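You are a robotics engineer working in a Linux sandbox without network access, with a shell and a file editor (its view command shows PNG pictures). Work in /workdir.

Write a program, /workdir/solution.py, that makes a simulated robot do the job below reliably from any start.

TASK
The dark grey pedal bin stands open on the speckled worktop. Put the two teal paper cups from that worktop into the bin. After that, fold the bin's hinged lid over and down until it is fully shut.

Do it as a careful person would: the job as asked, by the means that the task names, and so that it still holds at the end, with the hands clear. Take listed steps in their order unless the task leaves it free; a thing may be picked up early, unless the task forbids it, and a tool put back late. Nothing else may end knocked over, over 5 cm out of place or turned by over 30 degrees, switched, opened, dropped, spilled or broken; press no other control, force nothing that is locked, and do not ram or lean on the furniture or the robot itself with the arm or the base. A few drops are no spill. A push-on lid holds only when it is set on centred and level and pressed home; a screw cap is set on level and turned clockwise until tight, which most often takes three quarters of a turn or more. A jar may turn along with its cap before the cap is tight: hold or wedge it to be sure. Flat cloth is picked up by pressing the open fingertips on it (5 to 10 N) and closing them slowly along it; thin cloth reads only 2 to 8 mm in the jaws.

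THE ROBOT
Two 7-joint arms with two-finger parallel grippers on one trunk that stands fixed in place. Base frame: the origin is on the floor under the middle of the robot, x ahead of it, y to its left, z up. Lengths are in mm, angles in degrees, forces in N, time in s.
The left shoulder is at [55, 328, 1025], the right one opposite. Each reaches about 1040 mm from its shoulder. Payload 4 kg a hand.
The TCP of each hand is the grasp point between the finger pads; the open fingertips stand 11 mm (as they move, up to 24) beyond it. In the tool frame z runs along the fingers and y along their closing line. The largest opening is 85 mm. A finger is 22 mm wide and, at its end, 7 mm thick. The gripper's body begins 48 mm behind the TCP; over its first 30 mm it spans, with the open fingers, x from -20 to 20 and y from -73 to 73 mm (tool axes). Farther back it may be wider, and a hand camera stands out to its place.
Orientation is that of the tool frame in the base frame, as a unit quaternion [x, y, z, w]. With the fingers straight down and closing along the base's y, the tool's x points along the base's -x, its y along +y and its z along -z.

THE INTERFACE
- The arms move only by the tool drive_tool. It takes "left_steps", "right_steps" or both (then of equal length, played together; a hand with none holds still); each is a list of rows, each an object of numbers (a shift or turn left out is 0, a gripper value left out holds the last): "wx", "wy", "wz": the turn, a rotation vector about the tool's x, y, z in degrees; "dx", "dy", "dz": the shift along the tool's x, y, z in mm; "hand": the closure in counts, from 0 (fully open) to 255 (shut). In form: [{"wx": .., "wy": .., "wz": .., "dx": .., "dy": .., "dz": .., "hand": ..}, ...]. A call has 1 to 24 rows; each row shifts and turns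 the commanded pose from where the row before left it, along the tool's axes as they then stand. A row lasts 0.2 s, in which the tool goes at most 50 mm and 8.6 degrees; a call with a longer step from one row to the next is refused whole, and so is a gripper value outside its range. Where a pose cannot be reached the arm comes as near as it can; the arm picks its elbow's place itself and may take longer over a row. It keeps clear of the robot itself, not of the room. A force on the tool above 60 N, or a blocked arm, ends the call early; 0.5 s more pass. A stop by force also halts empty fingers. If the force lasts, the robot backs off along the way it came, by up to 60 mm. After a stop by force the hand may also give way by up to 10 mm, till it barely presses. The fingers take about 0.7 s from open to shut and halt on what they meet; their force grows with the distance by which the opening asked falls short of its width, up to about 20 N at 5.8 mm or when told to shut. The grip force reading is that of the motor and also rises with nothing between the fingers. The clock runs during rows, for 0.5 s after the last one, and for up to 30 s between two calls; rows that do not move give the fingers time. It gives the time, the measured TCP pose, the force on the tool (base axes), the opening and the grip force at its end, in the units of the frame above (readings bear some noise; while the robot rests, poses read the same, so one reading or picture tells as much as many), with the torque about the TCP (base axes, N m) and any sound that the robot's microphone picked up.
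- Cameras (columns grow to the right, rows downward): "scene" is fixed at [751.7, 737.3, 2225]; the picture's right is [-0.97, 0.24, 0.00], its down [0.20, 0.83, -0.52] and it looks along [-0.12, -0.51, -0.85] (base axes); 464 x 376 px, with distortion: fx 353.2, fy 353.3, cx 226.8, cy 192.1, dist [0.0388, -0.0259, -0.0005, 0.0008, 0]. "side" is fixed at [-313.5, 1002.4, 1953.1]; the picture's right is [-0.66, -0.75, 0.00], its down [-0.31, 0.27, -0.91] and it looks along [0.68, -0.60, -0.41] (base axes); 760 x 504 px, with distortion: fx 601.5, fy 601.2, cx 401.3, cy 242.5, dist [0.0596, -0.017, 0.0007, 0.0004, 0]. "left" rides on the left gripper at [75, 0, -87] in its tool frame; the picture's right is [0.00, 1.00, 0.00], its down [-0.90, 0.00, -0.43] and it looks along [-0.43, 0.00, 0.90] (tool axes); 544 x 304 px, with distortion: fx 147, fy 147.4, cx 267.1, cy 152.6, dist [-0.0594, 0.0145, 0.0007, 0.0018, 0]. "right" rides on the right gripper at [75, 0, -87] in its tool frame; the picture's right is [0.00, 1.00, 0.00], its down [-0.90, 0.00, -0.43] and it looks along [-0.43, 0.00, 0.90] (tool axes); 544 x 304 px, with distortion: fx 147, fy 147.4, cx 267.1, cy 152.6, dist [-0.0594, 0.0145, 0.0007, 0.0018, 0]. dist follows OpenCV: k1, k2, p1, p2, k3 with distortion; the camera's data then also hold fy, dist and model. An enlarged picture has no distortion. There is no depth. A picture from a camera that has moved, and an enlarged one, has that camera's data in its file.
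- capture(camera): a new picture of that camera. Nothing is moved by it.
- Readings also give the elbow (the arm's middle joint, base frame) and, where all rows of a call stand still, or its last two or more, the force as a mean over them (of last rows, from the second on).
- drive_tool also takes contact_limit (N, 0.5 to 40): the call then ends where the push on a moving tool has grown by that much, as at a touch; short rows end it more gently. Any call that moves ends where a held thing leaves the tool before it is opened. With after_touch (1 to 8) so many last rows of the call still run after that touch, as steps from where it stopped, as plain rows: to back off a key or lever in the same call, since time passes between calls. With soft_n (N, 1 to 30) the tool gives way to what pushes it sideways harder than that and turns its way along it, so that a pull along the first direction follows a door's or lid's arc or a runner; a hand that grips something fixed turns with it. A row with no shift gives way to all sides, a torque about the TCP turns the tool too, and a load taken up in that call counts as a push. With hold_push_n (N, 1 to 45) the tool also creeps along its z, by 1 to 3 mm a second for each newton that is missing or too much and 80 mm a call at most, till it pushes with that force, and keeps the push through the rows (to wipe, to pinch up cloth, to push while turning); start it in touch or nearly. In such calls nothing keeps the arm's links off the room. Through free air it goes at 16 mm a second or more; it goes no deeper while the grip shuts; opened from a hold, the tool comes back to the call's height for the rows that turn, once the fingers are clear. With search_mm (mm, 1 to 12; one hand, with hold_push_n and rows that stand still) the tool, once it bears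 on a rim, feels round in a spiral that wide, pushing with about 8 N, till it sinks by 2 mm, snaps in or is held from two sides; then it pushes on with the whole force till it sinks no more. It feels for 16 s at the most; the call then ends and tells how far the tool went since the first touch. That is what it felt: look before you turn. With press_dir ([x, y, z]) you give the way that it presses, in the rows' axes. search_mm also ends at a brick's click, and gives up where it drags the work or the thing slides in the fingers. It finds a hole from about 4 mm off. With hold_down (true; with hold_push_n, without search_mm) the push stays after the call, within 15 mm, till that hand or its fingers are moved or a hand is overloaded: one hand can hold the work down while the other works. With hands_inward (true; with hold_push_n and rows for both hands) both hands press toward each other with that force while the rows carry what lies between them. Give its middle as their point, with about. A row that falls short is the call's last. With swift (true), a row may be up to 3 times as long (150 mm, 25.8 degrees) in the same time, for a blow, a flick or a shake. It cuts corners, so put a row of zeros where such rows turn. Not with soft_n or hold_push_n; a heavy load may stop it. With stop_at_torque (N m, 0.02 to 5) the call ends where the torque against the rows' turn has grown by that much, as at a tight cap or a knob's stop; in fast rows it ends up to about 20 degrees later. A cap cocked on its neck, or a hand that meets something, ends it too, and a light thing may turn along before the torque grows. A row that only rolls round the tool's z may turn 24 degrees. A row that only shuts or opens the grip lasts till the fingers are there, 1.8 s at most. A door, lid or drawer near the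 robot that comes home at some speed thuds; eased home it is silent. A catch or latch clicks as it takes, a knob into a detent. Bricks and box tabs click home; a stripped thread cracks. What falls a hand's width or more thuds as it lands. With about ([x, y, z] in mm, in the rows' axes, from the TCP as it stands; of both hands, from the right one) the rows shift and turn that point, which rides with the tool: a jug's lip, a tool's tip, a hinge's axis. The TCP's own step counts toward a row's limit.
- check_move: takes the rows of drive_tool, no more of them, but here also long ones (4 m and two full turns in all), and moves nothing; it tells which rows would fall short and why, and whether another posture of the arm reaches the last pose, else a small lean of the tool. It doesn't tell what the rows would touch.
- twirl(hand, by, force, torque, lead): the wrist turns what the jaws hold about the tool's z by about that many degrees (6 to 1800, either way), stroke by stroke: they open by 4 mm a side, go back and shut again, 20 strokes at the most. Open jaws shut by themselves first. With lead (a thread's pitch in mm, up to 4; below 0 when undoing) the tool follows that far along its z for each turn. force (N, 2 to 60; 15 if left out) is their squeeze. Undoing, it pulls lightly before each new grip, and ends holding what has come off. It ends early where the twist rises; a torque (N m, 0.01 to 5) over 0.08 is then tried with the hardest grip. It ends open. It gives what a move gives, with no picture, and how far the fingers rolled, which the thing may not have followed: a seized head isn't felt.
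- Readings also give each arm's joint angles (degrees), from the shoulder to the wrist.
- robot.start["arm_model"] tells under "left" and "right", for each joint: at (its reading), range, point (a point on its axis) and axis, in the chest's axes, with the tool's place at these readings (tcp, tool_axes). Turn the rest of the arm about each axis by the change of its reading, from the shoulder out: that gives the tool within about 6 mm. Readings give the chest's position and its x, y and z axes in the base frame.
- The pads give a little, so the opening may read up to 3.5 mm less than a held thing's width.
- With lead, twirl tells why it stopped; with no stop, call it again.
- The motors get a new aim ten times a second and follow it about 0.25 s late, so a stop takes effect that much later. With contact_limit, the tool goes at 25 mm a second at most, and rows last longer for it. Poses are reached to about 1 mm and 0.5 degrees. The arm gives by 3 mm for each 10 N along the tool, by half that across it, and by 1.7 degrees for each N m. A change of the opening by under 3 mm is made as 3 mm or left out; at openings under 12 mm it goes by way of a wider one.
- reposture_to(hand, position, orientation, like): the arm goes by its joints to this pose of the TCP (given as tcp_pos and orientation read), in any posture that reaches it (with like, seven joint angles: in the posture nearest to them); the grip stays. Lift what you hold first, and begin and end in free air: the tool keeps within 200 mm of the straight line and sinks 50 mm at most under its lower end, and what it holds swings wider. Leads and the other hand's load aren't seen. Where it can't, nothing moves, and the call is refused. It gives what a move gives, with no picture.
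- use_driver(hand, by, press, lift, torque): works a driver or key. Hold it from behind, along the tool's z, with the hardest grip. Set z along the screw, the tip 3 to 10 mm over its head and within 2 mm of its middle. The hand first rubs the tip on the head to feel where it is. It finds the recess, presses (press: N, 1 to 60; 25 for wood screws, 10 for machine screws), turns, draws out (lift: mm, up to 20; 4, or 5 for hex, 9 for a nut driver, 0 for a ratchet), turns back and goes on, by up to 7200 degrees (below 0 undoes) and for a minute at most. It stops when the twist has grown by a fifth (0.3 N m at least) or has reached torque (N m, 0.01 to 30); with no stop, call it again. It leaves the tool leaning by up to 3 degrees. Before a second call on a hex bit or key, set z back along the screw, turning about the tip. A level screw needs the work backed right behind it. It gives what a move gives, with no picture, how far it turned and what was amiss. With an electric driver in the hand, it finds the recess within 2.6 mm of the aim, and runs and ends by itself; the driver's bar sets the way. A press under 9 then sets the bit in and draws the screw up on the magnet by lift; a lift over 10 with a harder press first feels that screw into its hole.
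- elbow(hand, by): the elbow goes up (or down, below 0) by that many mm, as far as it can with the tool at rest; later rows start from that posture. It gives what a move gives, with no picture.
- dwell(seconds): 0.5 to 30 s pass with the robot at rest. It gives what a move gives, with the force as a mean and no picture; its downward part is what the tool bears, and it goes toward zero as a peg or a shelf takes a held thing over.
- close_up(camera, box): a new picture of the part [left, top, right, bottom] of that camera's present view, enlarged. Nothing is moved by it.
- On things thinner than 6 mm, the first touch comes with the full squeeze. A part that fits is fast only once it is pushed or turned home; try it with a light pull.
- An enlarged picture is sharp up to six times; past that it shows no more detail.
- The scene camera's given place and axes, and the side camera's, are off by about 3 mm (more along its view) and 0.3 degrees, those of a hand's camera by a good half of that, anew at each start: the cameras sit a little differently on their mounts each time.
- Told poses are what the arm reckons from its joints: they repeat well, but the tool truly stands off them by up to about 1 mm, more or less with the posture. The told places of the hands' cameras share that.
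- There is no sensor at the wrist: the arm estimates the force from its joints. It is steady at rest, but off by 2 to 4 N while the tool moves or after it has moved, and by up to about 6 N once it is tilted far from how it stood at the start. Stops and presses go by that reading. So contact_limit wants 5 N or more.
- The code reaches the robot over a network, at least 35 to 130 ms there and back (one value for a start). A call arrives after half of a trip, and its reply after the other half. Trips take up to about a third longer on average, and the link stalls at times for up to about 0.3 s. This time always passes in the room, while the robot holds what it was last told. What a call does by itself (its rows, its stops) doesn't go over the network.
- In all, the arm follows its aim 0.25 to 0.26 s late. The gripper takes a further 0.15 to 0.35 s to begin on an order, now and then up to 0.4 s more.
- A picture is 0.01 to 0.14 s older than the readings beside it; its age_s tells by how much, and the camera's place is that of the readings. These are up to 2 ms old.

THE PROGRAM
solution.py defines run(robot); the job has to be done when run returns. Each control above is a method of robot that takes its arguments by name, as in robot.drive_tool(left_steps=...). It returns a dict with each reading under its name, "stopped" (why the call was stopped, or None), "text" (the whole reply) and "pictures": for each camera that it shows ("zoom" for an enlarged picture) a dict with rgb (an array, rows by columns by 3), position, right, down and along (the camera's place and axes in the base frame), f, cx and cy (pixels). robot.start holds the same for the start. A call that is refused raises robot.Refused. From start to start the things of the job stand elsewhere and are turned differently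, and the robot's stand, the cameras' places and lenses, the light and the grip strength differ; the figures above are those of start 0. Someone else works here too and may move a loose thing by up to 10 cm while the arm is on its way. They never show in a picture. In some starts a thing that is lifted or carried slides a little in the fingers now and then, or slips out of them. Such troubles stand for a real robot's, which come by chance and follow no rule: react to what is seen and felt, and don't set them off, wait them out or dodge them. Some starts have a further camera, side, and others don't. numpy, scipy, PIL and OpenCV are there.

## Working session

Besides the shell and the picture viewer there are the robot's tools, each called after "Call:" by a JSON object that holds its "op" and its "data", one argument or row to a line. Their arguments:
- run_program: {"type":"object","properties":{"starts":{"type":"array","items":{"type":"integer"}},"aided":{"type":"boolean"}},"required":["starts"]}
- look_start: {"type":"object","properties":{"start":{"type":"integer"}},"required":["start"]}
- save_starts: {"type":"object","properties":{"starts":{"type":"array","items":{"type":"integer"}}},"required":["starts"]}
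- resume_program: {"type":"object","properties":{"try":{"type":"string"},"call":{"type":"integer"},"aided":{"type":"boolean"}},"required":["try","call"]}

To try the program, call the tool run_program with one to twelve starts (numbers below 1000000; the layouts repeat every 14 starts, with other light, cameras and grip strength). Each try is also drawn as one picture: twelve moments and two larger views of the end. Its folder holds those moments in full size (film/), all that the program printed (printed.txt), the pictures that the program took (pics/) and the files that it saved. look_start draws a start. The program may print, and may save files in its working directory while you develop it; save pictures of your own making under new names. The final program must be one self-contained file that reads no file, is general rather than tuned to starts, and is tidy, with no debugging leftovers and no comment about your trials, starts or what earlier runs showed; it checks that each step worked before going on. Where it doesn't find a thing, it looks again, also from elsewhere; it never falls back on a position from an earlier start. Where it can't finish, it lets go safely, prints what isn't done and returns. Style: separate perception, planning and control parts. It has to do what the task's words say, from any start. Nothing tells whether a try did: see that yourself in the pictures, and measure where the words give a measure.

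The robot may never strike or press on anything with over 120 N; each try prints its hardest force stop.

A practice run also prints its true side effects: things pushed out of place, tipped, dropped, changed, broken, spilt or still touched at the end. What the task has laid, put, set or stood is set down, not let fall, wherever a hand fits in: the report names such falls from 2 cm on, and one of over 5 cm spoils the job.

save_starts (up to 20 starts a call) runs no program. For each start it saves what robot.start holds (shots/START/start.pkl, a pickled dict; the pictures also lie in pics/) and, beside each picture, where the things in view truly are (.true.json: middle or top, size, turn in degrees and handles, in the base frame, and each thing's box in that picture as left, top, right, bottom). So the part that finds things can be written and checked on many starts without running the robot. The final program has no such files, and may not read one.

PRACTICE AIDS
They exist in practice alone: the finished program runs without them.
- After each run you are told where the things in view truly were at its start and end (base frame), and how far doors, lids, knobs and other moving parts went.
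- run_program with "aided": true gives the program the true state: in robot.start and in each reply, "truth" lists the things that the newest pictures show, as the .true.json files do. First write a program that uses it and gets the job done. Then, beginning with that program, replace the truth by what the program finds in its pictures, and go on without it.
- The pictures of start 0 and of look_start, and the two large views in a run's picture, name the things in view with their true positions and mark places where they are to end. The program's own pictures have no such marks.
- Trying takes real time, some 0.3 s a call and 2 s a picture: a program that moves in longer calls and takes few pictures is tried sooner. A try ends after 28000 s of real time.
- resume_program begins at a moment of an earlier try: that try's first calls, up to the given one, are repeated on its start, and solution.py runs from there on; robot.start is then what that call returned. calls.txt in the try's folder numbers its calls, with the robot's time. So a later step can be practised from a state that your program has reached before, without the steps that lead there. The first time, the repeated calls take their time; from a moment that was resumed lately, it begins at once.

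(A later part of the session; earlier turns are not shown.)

```bash
cd /workdir && cat src/12_see.py src/20_plan.py | tail -c +29001; cat src/22_plan.py
```

```text
@dataclass
class Reach:
    """A tool pose, and the posture from which a straight move gets there."""
    arm: Arm
    hover: np.ndarray
    position: np.ndarray
    axes: np.ndarray
    back: np.ndarray  # from the pose to the hovering place
    cost: float


def best_reach(body, room, positions, frames, backs, costs, near):
    """The candidate pose with the clearest straight approach and the easiest posture, or None."""
    arm = body.arm
    positions, backs = (np.broadcast_to(v, frames.shape[:-1]) for v in (positions, backs))
    wrists = np.stack([positions, positions + backs]) - frames[..., 2] * arm.hand_length
    within = np.flatnonzero(np.linalg.norm(wrists - arm.shoulder, axis=-1).max(0) < arm.span - 5)
    if not len(within):
        return None
    q, reached = arm.postures(positions[within], frames[within])
    index = within[np.nonzero(reached)[0]]
    if not len(index):
        return None
    steps, fine = [q[reached]], True
    for share in (0.25, 0.5, 0.75, 1.0):
        q, reached = arm.solve(steps[-1], positions[index] + share * backs[index], frames[index], rounds=10)
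        steps.append(q)
        fine = fine & reached
    paths = np.stack(steps, 1)
    points = body.place(paths)[0]
    gaps = replace(room, clutter=None).gaps(body, points)
    cost = (np.broadcast_to(costs, len(frames))[index] + 0.03 * shortfall(gaps.min(1), 30).max(-1) ** 2
            + 0.002 * (shortfall(gaps.min(1), 40) ** 2).sum(-1) + 0.05 * (arm.strain(paths).max(1) ** 2).sum(-1)
            + 0.03 * np.abs(paths[:, -1] - near).sum(-1))
    if room.clutter is not None:
        cost += 0.05 * shortfall((room.clutter(points) - body.radii)[..., body.kinds != LOAD].min((1, 2)), 20) ** 2
    cost[~fine | (gaps.min((1, 2)) < 5) | (paths[..., 3].min(1) < 12)] = np.inf
    best = np.argmin(cost)
    k = index[best]
    return Reach(arm, paths[best, -1], positions[k], frames[k], backs[k], cost[best]) if cost[best] < np.inf else None


def plan_lookout(body, room, y, near):
    """A pose near the trunk, at about some y, from which the hand's camera overlooks the worktop."""
    shifts = np.array([0, 70, 150]) * np.sign(y)
    positions = np.array([[395 - 0.2 * abs(shift), y + shift, 1400] for shift in shifts])
    frames = np.array([leaning_tool(-0.045 * position[1], 55) for position in positions])
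    return best_reach(body, replace(room, clutter=None), positions, frames, 0 * UP, 0.15 * np.abs(shifts), near)


def plan_peek(body, room, near):
    """A pose from which the hand's camera looks down into the bin."""
    bearing = azimuth_of(room.bin.mouth - body.arm.shoulder)
    options = np.array(list(itertools.product((-30, 0, 30), (30, 40, 50), (150, 190))), float)
    frames = np.array([leaning_tool(bearing + swing, lean) for swing, lean, _ in options])
    positions = room.bin.mouth + options[:, 2:] * UP - frames @ HAND_CAMERA
    return best_reach(body, replace(room, clutter=None), positions, frames, 0 * UP, 0.3 * np.abs(options[:, 1] - 40), near)


# By the fingers' lean: how far they go into the cup, and how far behind and beside its axis they cross the rim.
PINCH_SHAPE = ([0, 20, 45, 60], [30, 28, 21, 14], [0, 4, 3.5, -3], [32, 31.5, 30, 30])


def lift_for(frames):
    """The way up and back from a grasp."""
    return 110 * unit(4 * UP - frames[..., 2])


def pinches(cup, bearing, lean, side):
    """Tool poses, with their costs, that take a standing cup by its wall; it then hangs to one side of the jaws."""
    insertion, behind, radius = (np.interp(abs(lean), PINCH_SHAPE[0], values) for values in PINCH_SHAPE[1:])
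    for swing in range(-180, 180, 20) if abs(lean) < 15 else range(-75, 76, 15):
        axes = leaning_tool(bearing + swing, abs(lean), lean >= 0)
        outward = side * axes[:, 1]
        axes = turn(np.cross(UP, outward), CUP_TAPER) @ axes
        on_rim = cup.middle + CUP_HALF * UP + radius * outward - behind * heading(bearing + swing)
        yield on_rim + (insertion - fingertip(0)) * axes[:, 2], axes, 0.15 * abs(abs(lean) - 15) + 0.02 * abs(swing)


def spans(cup, bearing, lean, side):
    """Tool poses, with their costs, that take a cup across its body: a lying one from either end, or an upturned one."""
    if cup.lying:
        for askew, roll in itertools.product((0, -18, 18), (0, -12, 12, -22, 22)):
            level = side * heading(azimuth_of(cup.axis) + askew)
            axes = turn(level, roll) @ leaning_tool(azimuth_of(level), abs(lean), lean >= 0)
            yield cup.middle + 8 * cup.axis + 4 * UP, axes, 0.15 * abs(abs(lean) - 35) + 0.5 * (abs(roll) + abs(askew))
    else:
        for swing in range(0, 181, 20) if abs(lean) < 15 else range(0, 76, 15):
            axes = leaning_tool(bearing + side * swing, abs(lean), lean >= 0)
            yield cup.middle + (CUP_HALF - 18) * UP, axes, 0.1 * abs(lean) + 0.02 * swing


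def plan_grasp(arm, room, cup, near, ways):
    """The best grasp of a cup in ways given as lean and side, or None. A lean below zero has the camera behind the fingers."""
    bearing = azimuth_of(cup.middle - arm.shoulder)
    options = [pose for way in ways for pose in (pinches if cup.standing else spans)(cup, bearing, *way)]
    positions, frames, costs = map(np.array, zip(*options))
    return best_reach(Body(arm), room, positions, frames, lift_for(frames), costs, near)


def load_of(cup, grasp):
    """A cup in the tool frame once it is grasped; jaws that shut across it turn it square to them."""
    load = cup.seen_from(grasp.position, grasp.axes)
    return load if is_pinched(load) else Cup(load.middle * [1, 0, 1], unit(load.axis * [1, 0, 1]))


def plan_put_down(arm, room, load, spot, near):
    """A pose that rests a held cup at a spot: standing if the grip allows, else lying with its mouth toward the robot."""
    frames, positions, costs = [], [], []
    for rise, closing, cost, per_degree in ((90, 90.0, 0, 0), (-90, 90.0, 30, 0),
                                            (CUP_LEAN, 90.0, 60, 0.3), (CUP_LEAN, -90.0, 60, 0.3)):
        cup = resting_cups(np.array([*spot, 180]), rise, WORKTOP_Z + 1.5)
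        frame = Rotation.align_vectors([cup.axis, heading(closing)], [load.axis, [0, 1, 0]], [np.inf, 1])[0].as_matrix()
        for swing in range(-180, 180, 15):
            frames.append(turn(UP, swing) @ frame)
            positions.append(cup.middle - frames[-1] @ load.middle)
            costs.append(cost + per_degree * abs(swing))
    frames = np.array(frames)
    return best_reach(Body(arm, loose_width(load), load), room, np.array(positions), frames, lift_for(frames), costs, near)


@dataclass
class Route:
    """How a cup is to go on: into the bin, or to a spot on the worktop from where it can."""
    grasp: Reach
    lowering: Lowering = None
    spot: np.ndarray = None


class RoutePlanner:
    """Finds routes for cups while the bin and what is in it stay as they are."""

    DIRECT_WAYS = list(itertools.product((5, 18, 30, 40, 50), (-1, 1)))
    FETCH_WAYS = list(itertools.product((0, 20, 30, 40, 50, 60, -20, -35, -50), (-1, 1)))

    def __init__(self, arms, homes, bin_room, leave_room):
        self.arms, self.homes, self.bin_room, self.leave_room = arms, homes, bin_room, leave_room
        self.lowerings = {}
        distance = {name: np.linalg.norm(bin_room.bin.xy - arm.shoulder[:2]) for name, arm in arms.items()}
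        nearer, farther = sorted(arms, key=distance.get)
        self.fillers = [nearer, farther] if distance[farther] < 720 else [nearer]  # the arms that reach the bin's floor

    def lowering(self, grasp, cup):
        load = load_of(cup, grasp)
        key = (grasp.arm.name, *np.round(load.middle), *np.round(20 * load.axis))
        if key not in self.lowerings:
            self.lowerings[key] = plan_lowering(grasp.arm, load, self.bin_room, self.leave_room)
        return self.lowerings[key]

    def direct(self, cup, rooms, postures):
        """The best route with one grasp, and its cost."""
        best = None, np.inf
        for name, way in itertools.product(self.fillers, self.DIRECT_WAYS):
            grasp = plan_grasp(self.arms[name], rooms[name], cup, postures[name], [way])
            lowering = grasp and self.lowering(grasp, cup)
            if lowering and lowering.possible:
                cost = grasp.cost + 0.3 * lowering.cost + 40 * (not lowering.good)
                best = min(best, (Route(grasp, lowering), cost), key=lambda option: option[1])
        return best

    def spots(self, cup, arm, room, worktop, count):
        """Free spots of the worktop, in an arm's reach, that promise an easy grasp to an arm that can fill the bin."""
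        points = worktop.free_points()
        inset = worktop.inset(points)
        span = np.min([np.linalg.norm(points - self.arms[name].shoulder[:2], axis=-1) for name in self.fillers], 0)
        reach = max(780, np.linalg.norm((cup.middle - arm.shoulder)[:2]))
        cost = (0.5 * shortfall(660, span) + 0.3 * shortfall(span, 480) + 0.7 * shortfall(inset, 110)
                + 0.7 * shortfall(np.linalg.norm(points - room.bin.xy, axis=-1), 280)
                + 0.1 * np.linalg.norm(points - cup.middle[:2], axis=-1)
                + 2.0 * shortfall(reach, np.linalg.norm(points - arm.shoulder[:2], axis=-1)))
        cost[(inset < 50) | (np.linalg.norm(points - room.bin.xy, axis=-1) < 190)] = np.inf
        for other in room.cups:
            cost[np.linalg.norm(points - other.middle[:2], axis=-1) < 105] = np.inf
        for _ in range(count):
            if not len(points) or cost.min() == np.inf:
                return
            spot = points[np.argmin(cost)]
            cost[np.linalg.norm(points - spot, axis=-1) < 25] = np.inf
            yield spot

    def relay(self, cup, rooms, postures, worktop):
        """The best route by way of a spot on the worktop, and its cost."""
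        best = None, np.inf
        choices = [self.FETCH_WAYS] if cup.standing else [[way] for way in self.FETCH_WAYS]
        options = []
        for name, ways in itertools.product(HANDS, choices):
            grasp = plan_grasp(self.arms[name], rooms[name], cup, postures[name], ways)
            for spot in self.spots(cup, grasp.arm, rooms[name], worktop, 10) if grasp else ():
                put = plan_put_down(grasp.arm, rooms[name], load_of(cup, grasp), spot, grasp.hover)
                if put is not None:
                    cost = 30 + 0.4 * shortfall(worktop.inset(spot), 90) + 0.5 * (grasp.cost + put.cost)
                    options.append((cost, Route(grasp, spot=spot), load_of(cup, grasp).carried_by(put.position, put.axes)))
        for cost, route, relayed in sorted(options, key=lambda option: option[0])[:20]:
            if cost + 12 < best[1]:
                cost += min(self.direct(relayed, rooms, self.homes)[1], 200)
                best = min(best, (route, cost), key=lambda option: option[1])
        return best

    def route(self, cup, rooms, postures, worktop, may_relay):
        direct = self.direct(cup, rooms, postures)
        if direct[0] and (direct[1] < 55 or not may_relay):
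            return direct[0]
        return min(direct, self.relay(cup, rooms, postures, worktop), key=lambda option: option[1])[0]


CAGE_WIDTH = 46.0  # the jaws stand this far open round the lid's edge
CAGE_OVERLAP = 23.0  # and the fingertips this far inside it
PRESS_CORNER = np.array([-10.0, 0.0, 23.5])  # the shut fingertips' lower corner, in the tool frame
PRESS_GAP = 25.0


@dataclass
class Folding:
    """A joint path that slips the jaws over the lid's edge, leads it down and draws them off."""
    arm: Arm
    path: np.ndarray
    cost: float


def plan_folding(arms, rooms, postures):
    """The best way found to lead the lid down, or None."""
    drafts = [draft for name in HANDS for around in (0, -30, 30, -55, 55, -80, 80)
              for draft in folding_drafts(arms[name], rooms[name], around, postures[name])]
    plans = [polish() for _, polish in sorted(drafts, key=lambda draft: draft[0])[:8]]
    return min(filter(None, plans), key=lambda plan: plan.cost, default=None)


def folding_drafts(arm, room, around, near):
    """Rough paths for one place on the lid's edge, each with its cost and a way to polish it."""
    bin_ = room.bin
    body = Body(arm, CAGE_WIDTH)
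    ahead = fingertip(CAGE_WIDTH) - 10
    radial = np.array([np.cos(np.radians(around)), np.sin(np.radians(around))])
    inset = LID_RADIUS - CAGE_OVERLAP + 10
    lowest = np.degrees(np.arcsin((BIN_RIM_Z + 22 + CAGE_WIDTH / 2 - HINGE_Z - 6) / (LID_RADIUS + inset * radial[0])))
    first = max(bin_.lid, lowest + 1)
    angles = np.r_[first, first, np.linspace(first, lowest, 14), lowest, lowest]
    radii = inset + np.r_[80, 40, np.zeros(14), 30, 65]
    targets = bin_.lid_point(LID_RADIUS + radii * radial[0], radii * radial[1], 6, angles)
    out, across, normal = bin_.lid_axes(angles)
    inward = -(radial[0] * out + radial[1] * across)
    slack = np.interp(angles, [lowest, 45], [2, 14])
    bare = replace(room, bin=None)

    def faults(q):
        points, position, axes = body.place(q)
        skew = 90 - np.abs(angle_between(axes[..., 1], normal) - 90)
        lid = np.where(body.kinds == FINGER, 99, lid_distance(points, bin_, angles) - body.radii)
        return (position + ahead * axes[..., 2] - targets, skew - slack, angle_between(axes[..., 2], inward) - 20,
                lid, room.bin_gaps(body, points), bare.gaps(body, points))

    def residuals(q):
        miss, skew, slant, lid, rim, rest = faults(q)
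        turns = np.stack([0.4 * shortfall(0, skew), 0.15 * shortfall(0, slant)], -1)
        return np.concatenate([2 * miss, turns, 0.3 * shortfall(lid, np.where(body.kinds, 14, 40)), 0.3 * shortfall(rest, 40),
                               0.7 * shortfall(rim, np.where(body.kinds, 7, 30)), 0.12 * arm.strain(q)], -1)

    def detour(path):
        return 0.3 * abs(around) + 0.03 * np.abs(path[0] - near).sum()

    def polish(path):
        path, cost = relax(arm, path, residuals, tension=0.1, swivel=0.8, rounds=60)
        miss, skew, slant, lid, rim, rest = faults(path)
        sound = (np.abs(miss).max() < 3 and skew.max() < 16 and slant.max() < 35
                 and min(lid.min(), rim.min(), rest.min() - 10) > 2 and path[:, 3].min() > 10)
        return Folding(arm, path, cost + detour(path)) if sound else None

    frames = []
    for slant, skew, flip in itertools.product((-40, -15, 15, 40), (-0.5, 0, 0.5), (-1, 1)):
        along = inward * np.cos(np.radians(slant)) + np.cross(normal, inward) * np.sin(np.radians(slant))
        frames.append(tool_frame(along + skew * normal * (angles - lowest)[:, None] / LID_OPEN, flip * normal))
    frames = np.array(frames)
    positions = targets - ahead * frames[..., 2]
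    middle = len(angles) // 2
    steps = {middle: arm.postures(positions[:, middle], frames[:, middle])[0]}
    for k in [*range(middle + 1, len(angles)), *range(middle - 1, -1, -1)]:
        steps[k] = arm.solve(steps[k - np.sign(k - middle)], positions[:, k, None], frames[:, k, None], rounds=6)[0]
    paths = np.stack([steps[k] for k in range(len(angles))], -2).reshape(-1, len(angles), 7)
    costs = (residuals(paths) ** 2).sum((-1, -2)) + 0.02 * (np.diff(paths, axis=-2) ** 2).sum((-1, -2))
    for k in np.argsort(costs)[:3]:
        path, cost = relax(arm, paths[k], residuals, tension=0.1, swivel=0.8, rounds=6)
        yield cost + detour(path), lambda path=path: polish(path)


def plan_press(arm, room, near):
    """A pose with the shut fingertips a little over the front of the shut lid's dome."""
    bin_ = replace(room.bin, lid=0.0)
    point = bin_.lid_point(LID_RADIUS + 40, 0, np.interp(40, *LID_DOME) + PRESS_GAP)
    bearing = azimuth_of(point - arm.shoulder)
    options = list(itertools.product((-40, -20, 0, 20, 40), (40, 50, 60, 68)))
    frames = np.array([leaning_tool(bearing + swing, lean) for swing, lean in options])
    positions = point - frames @ PRESS_CORNER
    costs = [0.2 * lean for _, lean in options]
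    return best_reach(Body(arm, 0.0), replace(room, bin=bin_), positions, frames, 50 * UP, costs, near)
```

```bash
cd /workdir && cat src/30_control.py src/40_job.py
```

```text
# ======================================================================================
# Control: moves of one hand, each checked against the readings
# ======================================================================================

GRIP_FORCE = ([58.5, 62.0], [0.7, 2.5])  # across a cup, by the opening: its wall gives, but its narrower foot does not
GRIP_STEP = 10 / 3  # about the least by which the jaws move
THINNEST_WALL = 2.0  # shut jaws that read less are empty
TOUCH, LIGHT_TOUCH = 12.0, 8.0


class Trouble(Exception):
    """A step did not go as planned."""


class Stopped(Trouble):
    """The robot ended a move early."""


class Balked(Trouble):
    """The robot would not make a move as it was asked."""


class Hand:
    """One arm of the robot, with its latest readings."""

    def __init__(self, robot, name):
        self.robot, self.name = robot, name
        self.arm = Arm(robot.start, name)
        self.load = None  # the cup in its fingers, in the tool frame
        self.trail = []  # the poses by which it came here from free air
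        self.read(robot.start)

    def read(self, reply):
        self.q = np.array(reply[f"{self.name}_joint angles"], float)
        self.position = np.array(reply[f"{self.name}_tcp_pos"], float)
        self.axes = Rotation.from_quat(reply[f"{self.name}_orientation"]).as_matrix()
        self.width = reply[f"{self.name}_gripper_width"]
        self.squeeze = reply[f"{self.name}_grasp_force"]
        if reply["stopped"]:
            raise Stopped(f"the {self.name} arm stopped: {reply['stopped']}")

    @property
    def body(self):
        return Body(self.arm, min(self.width, OPEN_WIDTH), self.load)

    @property
    def held_cup(self):
        return self.load.carried_by(self.position, self.axes)

    def order(self, control, **arguments):
        try:
            self.read(getattr(self.robot, control)(**arguments))
        except self.robot.Refused as refusal:
            raise Balked(f"the {self.name} arm refused a move: {refusal}") from refusal

    def drive(self, rows, **options):
        for first in range(0, len(rows), 24):
            self.order("drive_tool", **{f"{self.name}_steps": rows[first:first + 24]}, **options)

    def open_to(self, width):
        if abs(width - self.width) > 1:
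            self.drive([{"hand": int(np.clip(round(3 * (OPEN_WIDTH - width)), 0, 255))}])

    def grip(self, load):
        """Shut on a cup, given in the tool frame; tell whether it is held."""
        if is_pinched(load):
            self.open_to(0.0)
            return self.width > THINNEST_WALL
        diameter = 2 * cup_radius(-load.middle @ load.axis)
        for width in np.arange(self.width - GRIP_STEP, diameter - 16, -GRIP_STEP):
            with contextlib.suppress(Stopped):
                self.open_to(width)
            if self.settled_squeeze() > np.interp(self.width, *GRIP_FORCE):
                return True
        return False

    def settled_squeeze(self):
        """The grip force once the jaws have come to rest."""
        for _ in range(4):
            width, squeeze = self.width, self.squeeze
            with contextlib.suppress(Stopped):
                self.order("dwell", seconds=0.5)
            if abs(self.width - width) < 0.7 and abs(self.squeeze - squeeze) < 1.2:
                break
        return (squeeze + self.squeeze) / 2

    def still_holds(self):
        """Whether the load is still there, with a slackened grip across it made good."""
        if is_pinched(self.load):
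            return self.width > THINNEST_WALL
        return self.settled_squeeze() > 0.6 * np.interp(self.width, *GRIP_FORCE) or self.grip(self.load)

    def glide(self, positions, frames=None, pace=15.0, touch=None):
        """Move the tool in straight lines through poses, pace mm a row; stop at a touch of so many N."""
        positions = np.reshape(positions, (-1, 3))
        frames = np.broadcast_to(self.axes if frames is None else frames, (len(positions), 3, 3))
        rows, here, axes = [], self.position, self.axes
        for position, frame in zip(positions, frames):
            twist = Rotation.from_matrix(axes.T @ frame).as_rotvec(degrees=True)
            count = int(max(np.linalg.norm(position - here) / pace, np.linalg.norm(twist) / (0.25 * pace))) + 1
            for _ in range(count):
                values = [*((position - here) @ axes / count), *(twist / count)]
                rows.append(dict(zip(("dx", "dy", "dz", "wx", "wy", "wz"), map(float, values))))
                axes = axes @ Rotation.from_rotvec(twist / count, degrees=True).as_matrix()
            here = position
        self.drive(rows, **({"contact_limit": touch} if touch else {}))
        if np.linalg.norm(self.position - positions[-1]) > (8 if touch else 20):
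            raise Trouble(f"the {self.name} hand fell short of its aim")

    def feel_toward(self, positions, frames=None, touch=TOUCH, pace=5.0):
        """Glide slowly into a tight place and remember the way."""
        positions = np.reshape(positions, (-1, 3))
        frames = np.broadcast_to(self.axes if frames is None else frames, (len(positions), 3, 3))
        self.trail = [*(self.trail or [(self.position, self.axes)]), *zip(positions, frames)]
        self.glide(positions, frames, pace, touch)

    def set_down(self, positions, frames, spare=0.0):
        """Lower the load along poses and by up to so many mm more, till it touches down; that may be a little early."""
        end = np.reshape(positions, (-1, 3))[-1]
        try:
            self.feel_toward(positions, frames)
            if spare:
                self.feel_toward(end - spare * UP, touch=LIGHT_TOUCH, pace=1.5)
        except Trouble:
            if np.linalg.norm(self.position - end) > 22:
                raise

    def let_go(self):
        """Open the jaws, and tell where the cup was."""
        cup, width, self.load = self.held_cup, loose_width(self.load), None
        self.open_to(width)
        return cup

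    def back_out(self):
        """Go back along the remembered way."""
        if self.trail:
            positions, frames = map(np.array, zip(*self.trail))
            legs = np.diff(positions, axis=0)
            shares = np.clip(dot(self.position - positions[:-1], legs) / (dot(legs, legs) + 1e-6), 0, 1)
            misses = np.linalg.norm(positions[:-1] + shares[:, None] * legs - self.position, axis=-1)
            self.glide(positions[np.argmin(misses)::-1], frames[np.argmin(misses)::-1], pace=9.0)
            self.trail = []

    def follow(self, path):
        """Go along a joint path through free air, in hops that stay close to it."""
        tools = self.arm.tool(path)[0]
        here = 0
        while here < len(path) - 1:
            ahead = here + 1
            while ahead + 1 < len(path):
                direct = self.arm.tool(np.linspace(path[here], path[ahead + 1], ahead + 2 - here))[0]
                if np.abs(path[ahead + 1] - path[here]).max() > 28 or np.abs(direct - tools[here:ahead + 2]).max() > 8:
                    break
                ahead += 1
            try:
                self.hop(path[ahead])
            except Balked:
                self.arm.shunned = np.vstack([self.arm.shunned, path[ahead]])
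                raise
            here = ahead

    def hop(self, q):
        """Take a nearby posture by the joints. Where the robot chooses another, ask again, then set the elbow."""
        position, axes = self.arm.tool(q)
        for attempt in range(3):
            if attempt == 2 and np.abs(self.q - q)[:4].max() < 45:
                self.order("elbow", hand=self.name, by=float(self.arm.elbow(q)[2] - self.arm.elbow(self.q)[2]))
            else:
                self.order("reposture_to", hand=self.name, position=position.tolist(), like=q.tolist(),
                           orientation=Rotation.from_matrix(axes).as_quat().tolist())
            if np.linalg.norm(self.arm.elbow(self.q) - self.arm.elbow(q)) < 35 and np.abs(self.q - q).max() < 40:
                return
        raise Balked(f"the {self.name} arm took another posture than planned")


MOST_TROUBLES, MOST_RELAYS = 20, 8
LOOKOUTS = ((340, -340), (620, -620), (110, -520), (520, -110))  # y of the left and the right hand


class Job:
    """The steps of the job, and what is known of the room."""

    def __init__(self, robot):
        self.robot = robot
        self.eyes = Eyes(robot)
        self.hands = {name: Hand(robot, name) for name in HANDS}
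        self.arms = {name: hand.arm for name, hand in self.hands.items()}
        self.homes = {}
        self.bin = self.worktop = self.route = None
        self.cups = []  # on the worktop
        self.binned = []  # let go in the bin or seen there
        self.counted = 0  # how many of those the last look into the bin showed
        self.relays = 0  # how often a cup was set down on the worktop since the last one went in
        self.attempts = 0  # to put in the cup that is held now
        self.shut = False

    # ---- moving through free air ----

    @property
    def postures(self):
        return {name: hand.q for name, hand in self.hands.items()}

    def room(self, hand, cups=None):
        other = self.hands[HANDS[1 - HANDS.index(hand.name)]]
        clutter = self.worktop.clutter if self.worktop else None
        return Room(self.bin, self.cups if cups is None else cups, clutter, (other.body.place(other.q)[0], other.body.radii))

    def air(self, hand):
        """The room for travelling: high over the worktop, and close to the trunk while the bin is unknown."""
        def clutter(points):
            return np.minimum(points[..., 2] - WORKTOP_Z - 110, 460 - points[..., 0] if self.bin is None else np.inf)
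        return replace(self.room(hand), clutter=clutter)

    def travel(self, hand, goal):
        if np.abs(goal - hand.q).max() < 0.5:
            return
        over_worktop = self.worktop and self.worktop.inset
        path = plan_transfer(hand.body, self.air(hand), hand.q, goal, self.homes.get(hand.name, goal), over_worktop)
        if path is None:
            raise Trouble(f"the {hand.name} arm finds no clear way")
        hand.follow(path)

    def go_to_lookouts(self, ys):
        for hand, y in sorted(zip(self.hands.values(), ys), key=lambda pair: -abs(pair[1])):
            lookout = plan_lookout(hand.body, self.air(hand), y, self.homes.get(hand.name, hand.q))
            self.homes.setdefault(hand.name, lookout.hover if lookout else hand.q)
            if lookout is not None and np.linalg.norm(lookout.position - hand.position) > 5:
                self.travel(hand, lookout.hover)

    # ---- looking ----

    def survey(self):
        """Find the bin and the cups outside it, from further places if the first does not show them."""
        for hand in self.hands.values():
            hand.open_to(OPEN_WIDTH)
        for ys in LOOKOUTS:
            self.go_to_lookouts(ys)
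            views = self.eyes.views()
            self.bin = find_bin(views) or self.bin
            if self.bin is not None:
                cups, pictures = self.eyes.cups(views, self.bin)
                self.cups = cups[:CUP_COUNT - self.counted]
                if self.cups:
                    between_them = (self.bin.xy + np.mean([cup.middle[:2] for cup in self.cups], 0)) / 2
                    pictures += self.eyes.close_ups(views, at_height(between_them, WORKTOP_Z), 260)
                    self.worktop = Worktop(pictures, self.bin, self.cups)
                    break
        self.go_to_lookouts(LOOKOUTS[0])
        if self.bin is None:
            raise Trouble("no open bin is to be seen")

    def look_at_bin(self):
        """Measure the bin and its lid afresh, and tell how far that shifted them."""
        views = self.eyes.views()
        fits = [refine_bin(views, fit_lid(views, bin_)) for bin_ in (self.bin, find_bin(views)) if bin_ is not None]
        before, self.bin = self.bin, max(fits, key=lambda fit: fit[1])[0]
        return max(np.linalg.norm(self.bin.lid_point(out, 0, 0) - before.lid_point(out, 0, 0)) for out in (0, 2 * LID_RADIUS))

    def look_into_bin(self):
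        """Count the cups in the bin and see where they are."""
        for hand in self.nearest_hands():
            peek = plan_peek(hand.body, self.room(hand), hand.q)
            if peek is not None:
                hand.open_to(OPEN_WIDTH)
                self.travel(hand, peek.hover)
                seen = self.eyes.cups_in_bin(hand.name, self.bin, CUP_COUNT - len(self.cups))
                self.counted = len(seen)
                if len(seen) >= len(self.binned):
                    self.binned = seen
                return

    def nearest_hands(self):
        return sorted(self.hands.values(), key=lambda hand: np.linalg.norm(hand.position[:2] - self.bin.xy))

    def look_at_cup(self, hand, cup):
        """The cup as the hand's camera shows it now; it has to be about as it was."""
        pictures = self.eyes.close_ups(self.eyes.views([hand.name]), cup.middle, 70)
        seen, score = fit_cup(pictures, cup.middle, 16) if pictures else (None, 0)
        if score < CUP_SEEN or np.linalg.norm(seen.middle - cup.middle) > 20 or angle_between(seen.axis, cup.axis) > 30:
            raise Trouble("the cup is no longer as it was")
        return seen

    def look_at_load(self, hand):
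        """Make sure that the cup is still held, and see how it sits."""
        if not hand.still_holds():
            raise Trouble("the cup has slipped out")
        pictures = self.eyes.close_ups(self.eyes.views([hand.name]), hand.held_cup.middle, 70)
        hand.load = fit_held_cup(pictures, hand.load, hand.position, hand.axes)

    # ---- the cups ----

    def planner(self):
        return RoutePlanner(self.arms, self.homes, Room(self.bin, self.binned), not self.binned)

    def fetch(self):
        """Pick up the cup with the easiest route."""
        planner = self.planner()
        shoulder = self.arms[planner.fillers[0]].shoulder
        for cup in sorted(self.cups, key=lambda cup: np.linalg.norm((cup.middle - shoulder)[:2])):
            others = [other for other in self.cups if other is not cup]
            rooms = {name: self.room(hand, others) for name, hand in self.hands.items()}
            self.route = planner.route(cup, rooms, self.postures, self.worktop, self.relays < 2)
            if self.route:
                self.pick(self.hands[self.route.grasp.arm.name], cup, self.route.grasp)
                return
        raise Trouble("no cup can be reached")

    def pick(self, hand, cup, grasp):
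        load, seen = load_of(cup, grasp), cup
        hand.open_to(OPEN_WIDTH)
        self.travel(hand, grasp.hover)
        for share, width in ((0.4, OPEN_WIDTH), (0.0, loose_width(load))):
            seen = self.look_at_cup(hand, seen)
            hand.open_to(width)
            axes = turn(UP, azimuth_of(seen.axis) - azimuth_of(cup.axis) if cup.lying else 0) @ grasp.axes
            hand.feel_toward(seen.middle - axes @ load.middle + share * grasp.back, axes)
        hand.load, self.attempts = load, 0
        if not hand.grip(load):
            hand.let_go()
            raise Trouble("the jaws shut on nothing")
        self.cups = [other for other in self.cups if other is not cup]
        hand.back_out()

    def deliver(self, hand):
        """Put the held cup into the bin, or else on the worktop to take it anew."""
        self.look_at_load(hand)
        self.attempts += 1
        if self.route.lowering is not None and self.attempts <= 2:
            self.put_in_bin(hand)
        else:
            self.put_on_worktop(hand)

    def put_on_worktop(self, hand):
        room = self.room(hand)
        spots = self.planner().spots(hand.held_cup, hand.arm, room, self.worktop, 60)
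        for spot in itertools.chain([] if self.route.spot is None else [self.route.spot], spots):
            put = plan_put_down(hand.arm, room, hand.load, spot, hand.q)
            if put is not None:
                break
        else:
            raise Trouble("the cup cannot be set down")
        self.travel(hand, put.hover)
        self.look_at_load(hand)
        cup = hand.load.carried_by(put.position, put.axes)
        hand.set_down(put.position + UP * (WORKTOP_Z + 1 + cup_drop(cup.axis[2]) - cup.middle[2]), put.axes)
        self.cups.append(hand.let_go())
        self.relays += 1
        hand.back_out()

    def lowering_for(self, hand, guess):
        """A way down into the bin for the cup as it is held now."""
        for start in (guess, None):
            lowering = plan_lowering(hand.arm, hand.load, self.room(hand, self.binned), not self.binned, start)
            if lowering.possible:
                return lowering
        raise Trouble("the cup cannot be lowered into the bin as it is held")

    def put_in_bin(self, hand):
        lowering = self.lowering_for(hand, self.route.lowering.path)
        self.travel(hand, lowering.path[0])
        shift = self.look_at_bin()
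        self.look_at_load(hand)
        lowering = self.lowering_for(hand, lowering.path)
        self.travel(hand, lowering.path[0])
        if shift > 15 and self.look_at_bin() > 6:
            raise Trouble("the bin is not where it was")
        spare = spare_depth(hand.body, self.room(hand, self.binned), lowering.path[-1])
        hand.set_down(*hand.arm.tool(lowering.path[1:]), spare)
        self.binned.append(hand.let_go())
        self.relays = 0
        hand.back_out()
        self.look_into_bin()

    # ---- the lid ----

    def shut_lid(self):
        self.go_to_lookouts(LOOKOUTS[0])
        self.look_at_bin()
        if self.bin.lid > LID_AJAR:
            self.fold_lid()
        self.press_lid()
        self.go_to_lookouts(LOOKOUTS[0])
        self.look_at_bin()
        if self.bin.lid > LID_SHUT:
            raise Trouble("the lid is not fully down")
        self.shut = True

    def fold_lid(self):
        """Slip the open jaws over the lid's edge and lead it down."""
        for _ in range(3):
            folding = plan_folding(self.arms, {name: self.room(hand) for name, hand in self.hands.items()}, self.postures)
            if folding is None:
                raise Trouble("no hand can reach the lid")
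            hand = self.hands[folding.arm.name]
            hand.open_to(CAGE_WIDTH)
            self.travel(hand, folding.path[0])
            if self.look_at_bin() < 11:
                break
        else:
            raise Trouble("the lid is not where it was")
        hand.feel_toward(*hand.arm.tool(folding.path[1:]), 20)
        hand.trail = []
        self.look_at_bin()
        if self.bin.lid > LID_AJAR:
            raise Trouble("the lid has not come down")

    def press_lid(self):
        """Press the lid home lightly with shut fingers, and feel that it is down."""
        for hand in self.nearest_hands():
            press = plan_press(hand.arm, self.room(hand), hand.q)
            if press is not None:
                hand.open_to(0.0)
                self.travel(hand, press.hover)
                with contextlib.suppress(Stopped):
                    hand.feel_toward(press.position - (PRESS_GAP + 10) * UP, press.axes, LIGHT_TOUCH)
                height = hand.position[2] - press.position[2] + PRESS_GAP
                hand.back_out()
                if height > 8:
                    raise Trouble("the lid does not go down")
                return

    # ---- the whole ----

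    def step(self):
        """Do the next thing that is to be done."""
        for hand in self.hands.values():
            if hand.load is not None:
                return self.deliver(hand)
        if self.counted < CUP_COUNT:
            self.survey()
            if self.cups:
                return self.fetch()
            self.look_into_bin()
            if len(self.binned) < CUP_COUNT:
                raise Trouble("a cup is nowhere to be seen")
        return self.shut_lid()

    def recover(self):
        """After a trouble, get back into free air and find out where a lost cup may be."""
        lost = False
        for hand in self.hands.values():
            if hand.load is not None and not hand.still_holds():
                cup, lost = hand.let_go(), True
                if np.linalg.norm(cup.middle[:2] - self.bin.xy) < BIN_INNER and cup.middle[2] < BIN_RIM_Z:
                    self.binned.append(Cup(at_height(cup.middle, BIN_FLOOR_Z + CUP_HALF), UP))
            hand.back_out()
        if lost:
            self.look_into_bin()

    def give_up(self):
        """Set down what is held, draw the hands back and tell what is not done."""
        for hand in [*self.hands.values()] * 2:
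            with contextlib.suppress(Trouble):
                self.recover()
                if hand.load is not None:
                    self.put_on_worktop(hand)
        with contextlib.suppress(Trouble):
            self.go_to_lookouts(LOOKOUTS[0])
        print(f"Not done: {len(self.binned)} of {CUP_COUNT} cups are in the bin, and its lid is not known to be shut.")


def run(robot):
    job = Job(robot)
    troubled, troubles = False, 0
    while not job.shut and troubles < MOST_TROUBLES and job.relays < MOST_RELAYS:
        try:
            job.recover() if troubled else job.step()
            troubled = False
        except Trouble as trouble:
            print(f"Trouble: {trouble}.")
            troubled, troubles = True, troubles + 1
    if job.shut:
        print("Done: both cups are in the bin and its lid is shut.")
    else:
        job.give_up()
```

Call:
{"op": "run_program", "data": {
  "starts": [8400,8401,8402,8403,8404,8405,8406]
}}

```text
start 8400: the program ran to its end; ended at 533 s after 304 calls; force stops 0; side effects: none; picture: runs/079_start8400/film.png
truly, at the start (base frame, mm): spare paper cup middle [593.0, 364.0, 949.0], turned 87.0 degrees; pedal bin middle [685.0, 99.0, 1082.0], turned -19.0 degrees; spare paper cup middle [831.0, 493.0, 949.0], turned 9.0 degrees; pedal bin lid middle [734.0, 239.0, 1384.0], turned to 94.0 degrees (shut 0.0, open 94.0); pedal middle [636.0, -43.0, 949.0], turned to -0.0 degrees (shut 0.0, open 6.0)
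truly, at the end (base frame, mm): spare paper cup middle [704.0, 64.0, 973.0], turned 66.0 degrees; pedal bin middle [685.0, 99.0, 1082.0], turned -19.0 degrees; spare paper cup middle [679.0, 153.0, 973.0], turned 163.0 degrees; pedal bin lid middle [685.0, 98.0, 1273.0], turned to -0.0 degrees (shut 0.0, open 94.0)
truly, parts that move: pedal bin lid turns from 0 (shut) to 94 (open) degrees: 94 at the start, -0 to 94 on the way, -0 at the end; pedal turns from 0 (shut) to 6 (open) degrees: -0 at the start, -0 to -0 on the way, -0 at the end; top right studio unit drawer slides from 0 (shut) to 475 (open) mm: 0 at the start, 0 to 0 on the way, 0 at the end; second right studio unit drawer slides from 0 (shut) to 475 (open) mm: 0 at the start, 0 to 0 on the way, 0 at the end
Trouble: the left arm stopped: stopped (left hand): the held thing left the tool; the commanded pose is now the measured one.
Trouble: the cup is no longer as it was.
Done: both cups are in the bin and its lid is shut.

start 8401: the program ran to its end; ended at 476 s after 289 calls; force stops 0; side effects: none; picture: runs/079_start8401/film.png
truly, at the start (base frame, mm): spare paper cup middle [925.0, 264.0, 949.0], turned -137.0 degrees; pedal bin middle [659.0, -89.0, 1082.0], turned -138.0 degrees; spare paper cup middle [846.0, 177.0, 949.0], turned -5.0 degrees; pedal bin lid middle [759.0, -198.0, 1384.0], turned to 94.0 degrees (shut 0.0, open 94.0); pedal middle [558.0, 22.0, 949.0], turned to -0.0 degrees (shut 0.0, open 6.0)
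truly, at the end (base frame, mm): spare paper cup middle [642.0, -49.0, 973.0], turned -87.0 degrees; pedal bin middle [659.0, -89.0, 1082.0], turned -138.0 degrees; spare paper cup middle [678.0, -111.0, 973.0], turned -57.0 degrees; pedal bin lid middle [658.0, -88.0, 1273.0], turned to -0.0 degrees (shut 0.0, open 94.0)
truly, parts that move: pedal bin lid turns from 0 (shut) to 94 (open) degrees: 94 at the start, -0 to 94 on the way, -0 at the end; pedal turns from 0 (shut) to 6 (open) degrees: -0 at the start, -0 to -0 on the way, -0 at the end
Done: both cups are in the bin and its lid is shut.

start 8402: the program ran to its end; ended at 543 s after 294 calls; force stops 0; side effects: none; picture: runs/079_start8402/film.png
truly, at the start (base frame, mm): spare paper cup middle [599.0, 459.0, 949.0], turned 108.0 degrees; pedal bin middle [630.0, -126.0, 1082.0], turned 0.0 degrees; spare paper cup middle [945.0, 206.0, 949.0], turned -52.0 degrees; pedal bin lid middle [631.0, 22.0, 1384.0], turned to 94.0 degrees (shut 0.0, open 94.0); pedal middle [629.0, -276.0, 949.0], turned to -0.0 degrees (shut 0.0, open 6.0)
truly, at the end (base frame, mm): spare paper cup middle [623.0, -81.0, 973.0], turned 80.0 degrees; pedal bin middle [630.0, -126.0, 1082.0], turned -1.0 degrees; spare paper cup middle [671.0, -169.0, 973.0], turned -129.0 degrees; pedal bin lid middle [630.0, -127.0, 1273.0], turned to -0.0 degrees (shut 0.0, open 94.0)
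truly, parts that move: pedal bin lid turns from 0 (shut) to 94 (open) degrees: 94 at the start, -0 to 94 on the way, -0 at the end; pedal turns from 0 (shut) to 6 (open) degrees: -0 at the start, -0 to -0 on the way, -0 at the end; top right studio unit drawer slides from 0 (shut) to 475 (open) mm: 0 at the start, 0 to 0 on the way, 0 at the end; second right studio unit drawer slides from 0 (shut) to 475 (open) mm: 0 at the start, 0 to 0 on the way, 0 at the end
Trouble: the cup is no longer as it was.
Done: both cups are in the bin and its lid is shut.

start 8403: the program ran to its end; ended at 483 s after 287 calls; force stops 0; side effects: none; picture: runs/079_start8403/film.png
truly, at the start (base frame, mm): spare paper cup middle [685.0, 165.0, 949.0], turned -28.0 degrees; pedal bin middle [638.0, -127.0, 1082.0], turned 0.0 degrees; spare paper cup middle [871.0, 369.0, 949.0], turned 90.0 degrees; pedal bin lid middle [637.0, 21.0, 1384.0], turned to 94.0 degrees (shut 0.0, open 94.0); pedal middle [639.0, -277.0, 949.0], turned to -0.0 degrees (shut 0.0, open 6.0)
truly, at the end (base frame, mm): spare paper cup middle [637.0, -85.0, 973.0], turned 9.0 degrees; pedal bin middle [638.0, -127.0, 1082.0], turned 0.0 degrees; spare paper cup middle [675.0, -173.0, 973.0], turned 27.0 degrees; pedal bin lid middle [638.0, -128.0, 1273.0], turned to -0.0 degrees (shut 0.0, open 94.0)
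truly, parts that move: pedal bin lid turns from 0 (shut) to 94 (open) degrees: 94 at the start, -0 to 94 on the way, -0 at the end; pedal turns from 0 (shut) to 6 (open) degrees: -0 at the start, -0 to -0 on the way, -0 at the end; top right studio unit drawer slides from 0 (shut) to 475 (open) mm: 0 at the start, 0 to 0 on the way, 0 at the end; second right studio unit drawer slides from 0 (shut) to 475 (open) mm: 0 at the start, 0 to 0 on the way, 0 at the end
Trouble: the right arm stopped: stopped in row 9 (right hand): the held thing left the tool; the commanded pose is now the measured one.
Done: both cups are in the bin and its lid is shut.

start 8404: the program ran to its end; ended at 363 s after 204 calls; force stops 0; side effects: none; picture: runs/079_start8404/film.png
truly, at the start (base frame, mm): spare paper cup middle [921.0, -83.0, 949.0], turned 142.0 degrees; pedal bin middle [583.0, -263.0, 1082.0], turned -50.0 degrees; spare paper cup middle [867.0, 64.0, 949.0], turned -146.0 degrees; pedal bin lid middle [696.0, -168.0, 1384.0], turned to 94.0 degrees (shut 0.0, open 94.0); pedal middle [468.0, -360.0, 949.0], turned to -0.0 degrees (shut 0.0, open 6.0)
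truly, at the end (base frame, mm): spare paper cup middle [570.0, -209.0, 964.0], turned -176.0 degrees; pedal bin middle [583.0, -263.0, 1082.0], turned -50.0 degrees; spare paper cup middle [594.0, -309.0, 964.0], turned -33.0 degrees; pedal bin lid middle [582.0, -264.0, 1273.0], turned to -0.0 degrees (shut 0.0, open 94.0)
truly, parts that move: pedal bin lid turns from 0 (shut) to 94 (open) degrees: 94 at the start, -0 to 94 on the way, -0 at the end; pedal turns from 0 (shut) to 6 (open) degrees: -0 at the start, -0 to -0 on the way, -0 at the end; top right studio unit drawer slides from 0 (shut) to 475 (open) mm: 0 at the start, 0 to 0 on the way, 0 at the end
Done: both cups are in the bin and its lid is shut.

start 8405: the program ran to its end; ended at 340 s after 197 calls; force stops 0; side effects: none; picture: runs/079_start8405/film.png
truly, at the start (base frame, mm): spare paper cup middle [744.0, 175.0, 949.0], turned -72.0 degrees; pedal bin middle [703.0, -215.0, 1082.0], turned -172.0 degrees; spare paper cup middle [848.0, -11.0, 949.0], turned 44.0 degrees; pedal bin lid middle [724.0, -361.0, 1384.0], turned to 94.0 degrees (shut 0.0, open 94.0); pedal middle [682.0, -66.0, 949.0], turned to -0.0 degrees (shut 0.0, open 6.0)
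truly, at the end (base frame, mm): spare paper cup middle [750.0, -244.0, 973.0], turned -113.0 degrees; pedal bin middle [703.0, -215.0, 1082.0], turned -172.0 degrees; spare paper cup middle [666.0, -198.0, 964.0], turned 12.0 degrees; pedal bin lid middle [703.0, -214.0, 1273.0], turned to -0.0 degrees (shut 0.0, open 94.0)
truly, parts that move: pedal bin lid turns from 0 (shut) to 94 (open) degrees: 94 at the start, -0 to 94 on the way, -0 at the end; pedal turns from 0 (shut) to 6 (open) degrees: -0 at the start, -0 to -0 on the way, -0 at the end; top right studio unit drawer slides from 0 (shut) to 475 (open) mm: 0 at the start, 0 to 0 on the way, 0 at the end; second right studio unit drawer slides from 0 (shut) to 475 (open) mm: 0 at the start, 0 to 0 on the way, 0 at the end
Done: both cups are in the bin and its lid is shut.

start 8406: the program ran to its end; ended at 319 s after 168 calls; force stops 0; side effects: none; picture: runs/079_start8406/film.png
truly, at the start (base frame, mm): spare paper cup middle [711.0, -107.0, 949.0], turned -144.0 degrees; pedal bin middle [624.0, -573.0, 1082.0], turned -38.0 degrees; spare paper cup middle [760.0, -286.0, 949.0], turned 79.0 degrees; pedal bin lid middle [715.0, -456.0, 1384.0], turned to 94.0 degrees (shut 0.0, open 94.0); pedal middle [531.0, -691.0, 949.0], turned to -0.0 degrees (shut 0.0, open 6.0)
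truly, at the end (base frame, mm): spare paper cup middle [632.0, -528.0, 973.0], turned -171.0 degrees; pedal bin middle [624.0, -573.0, 1082.0], turned -38.0 degrees; spare paper cup middle [629.0, -623.0, 973.0], turned 32.0 degrees; pedal bin lid middle [623.0, -574.0, 1273.0], turned to -0.0 degrees (shut 0.0, open 94.0)
truly, parts that move: pedal bin lid turns from 0 (shut) to 94 (open) degrees: 94 at the start, -0 to 94 on the way, -0 at the end; pedal turns from 0 (shut) to 6 (open) degrees: -0 at the start, -0 to -0 on the way, -0 at the end; top right studio unit drawer slides from 0 (shut) to 475 (open) mm: 0 at the start, 0 to 0 on the way, 0 at the end
Done: both cups are in the bin and its lid is shut.
```

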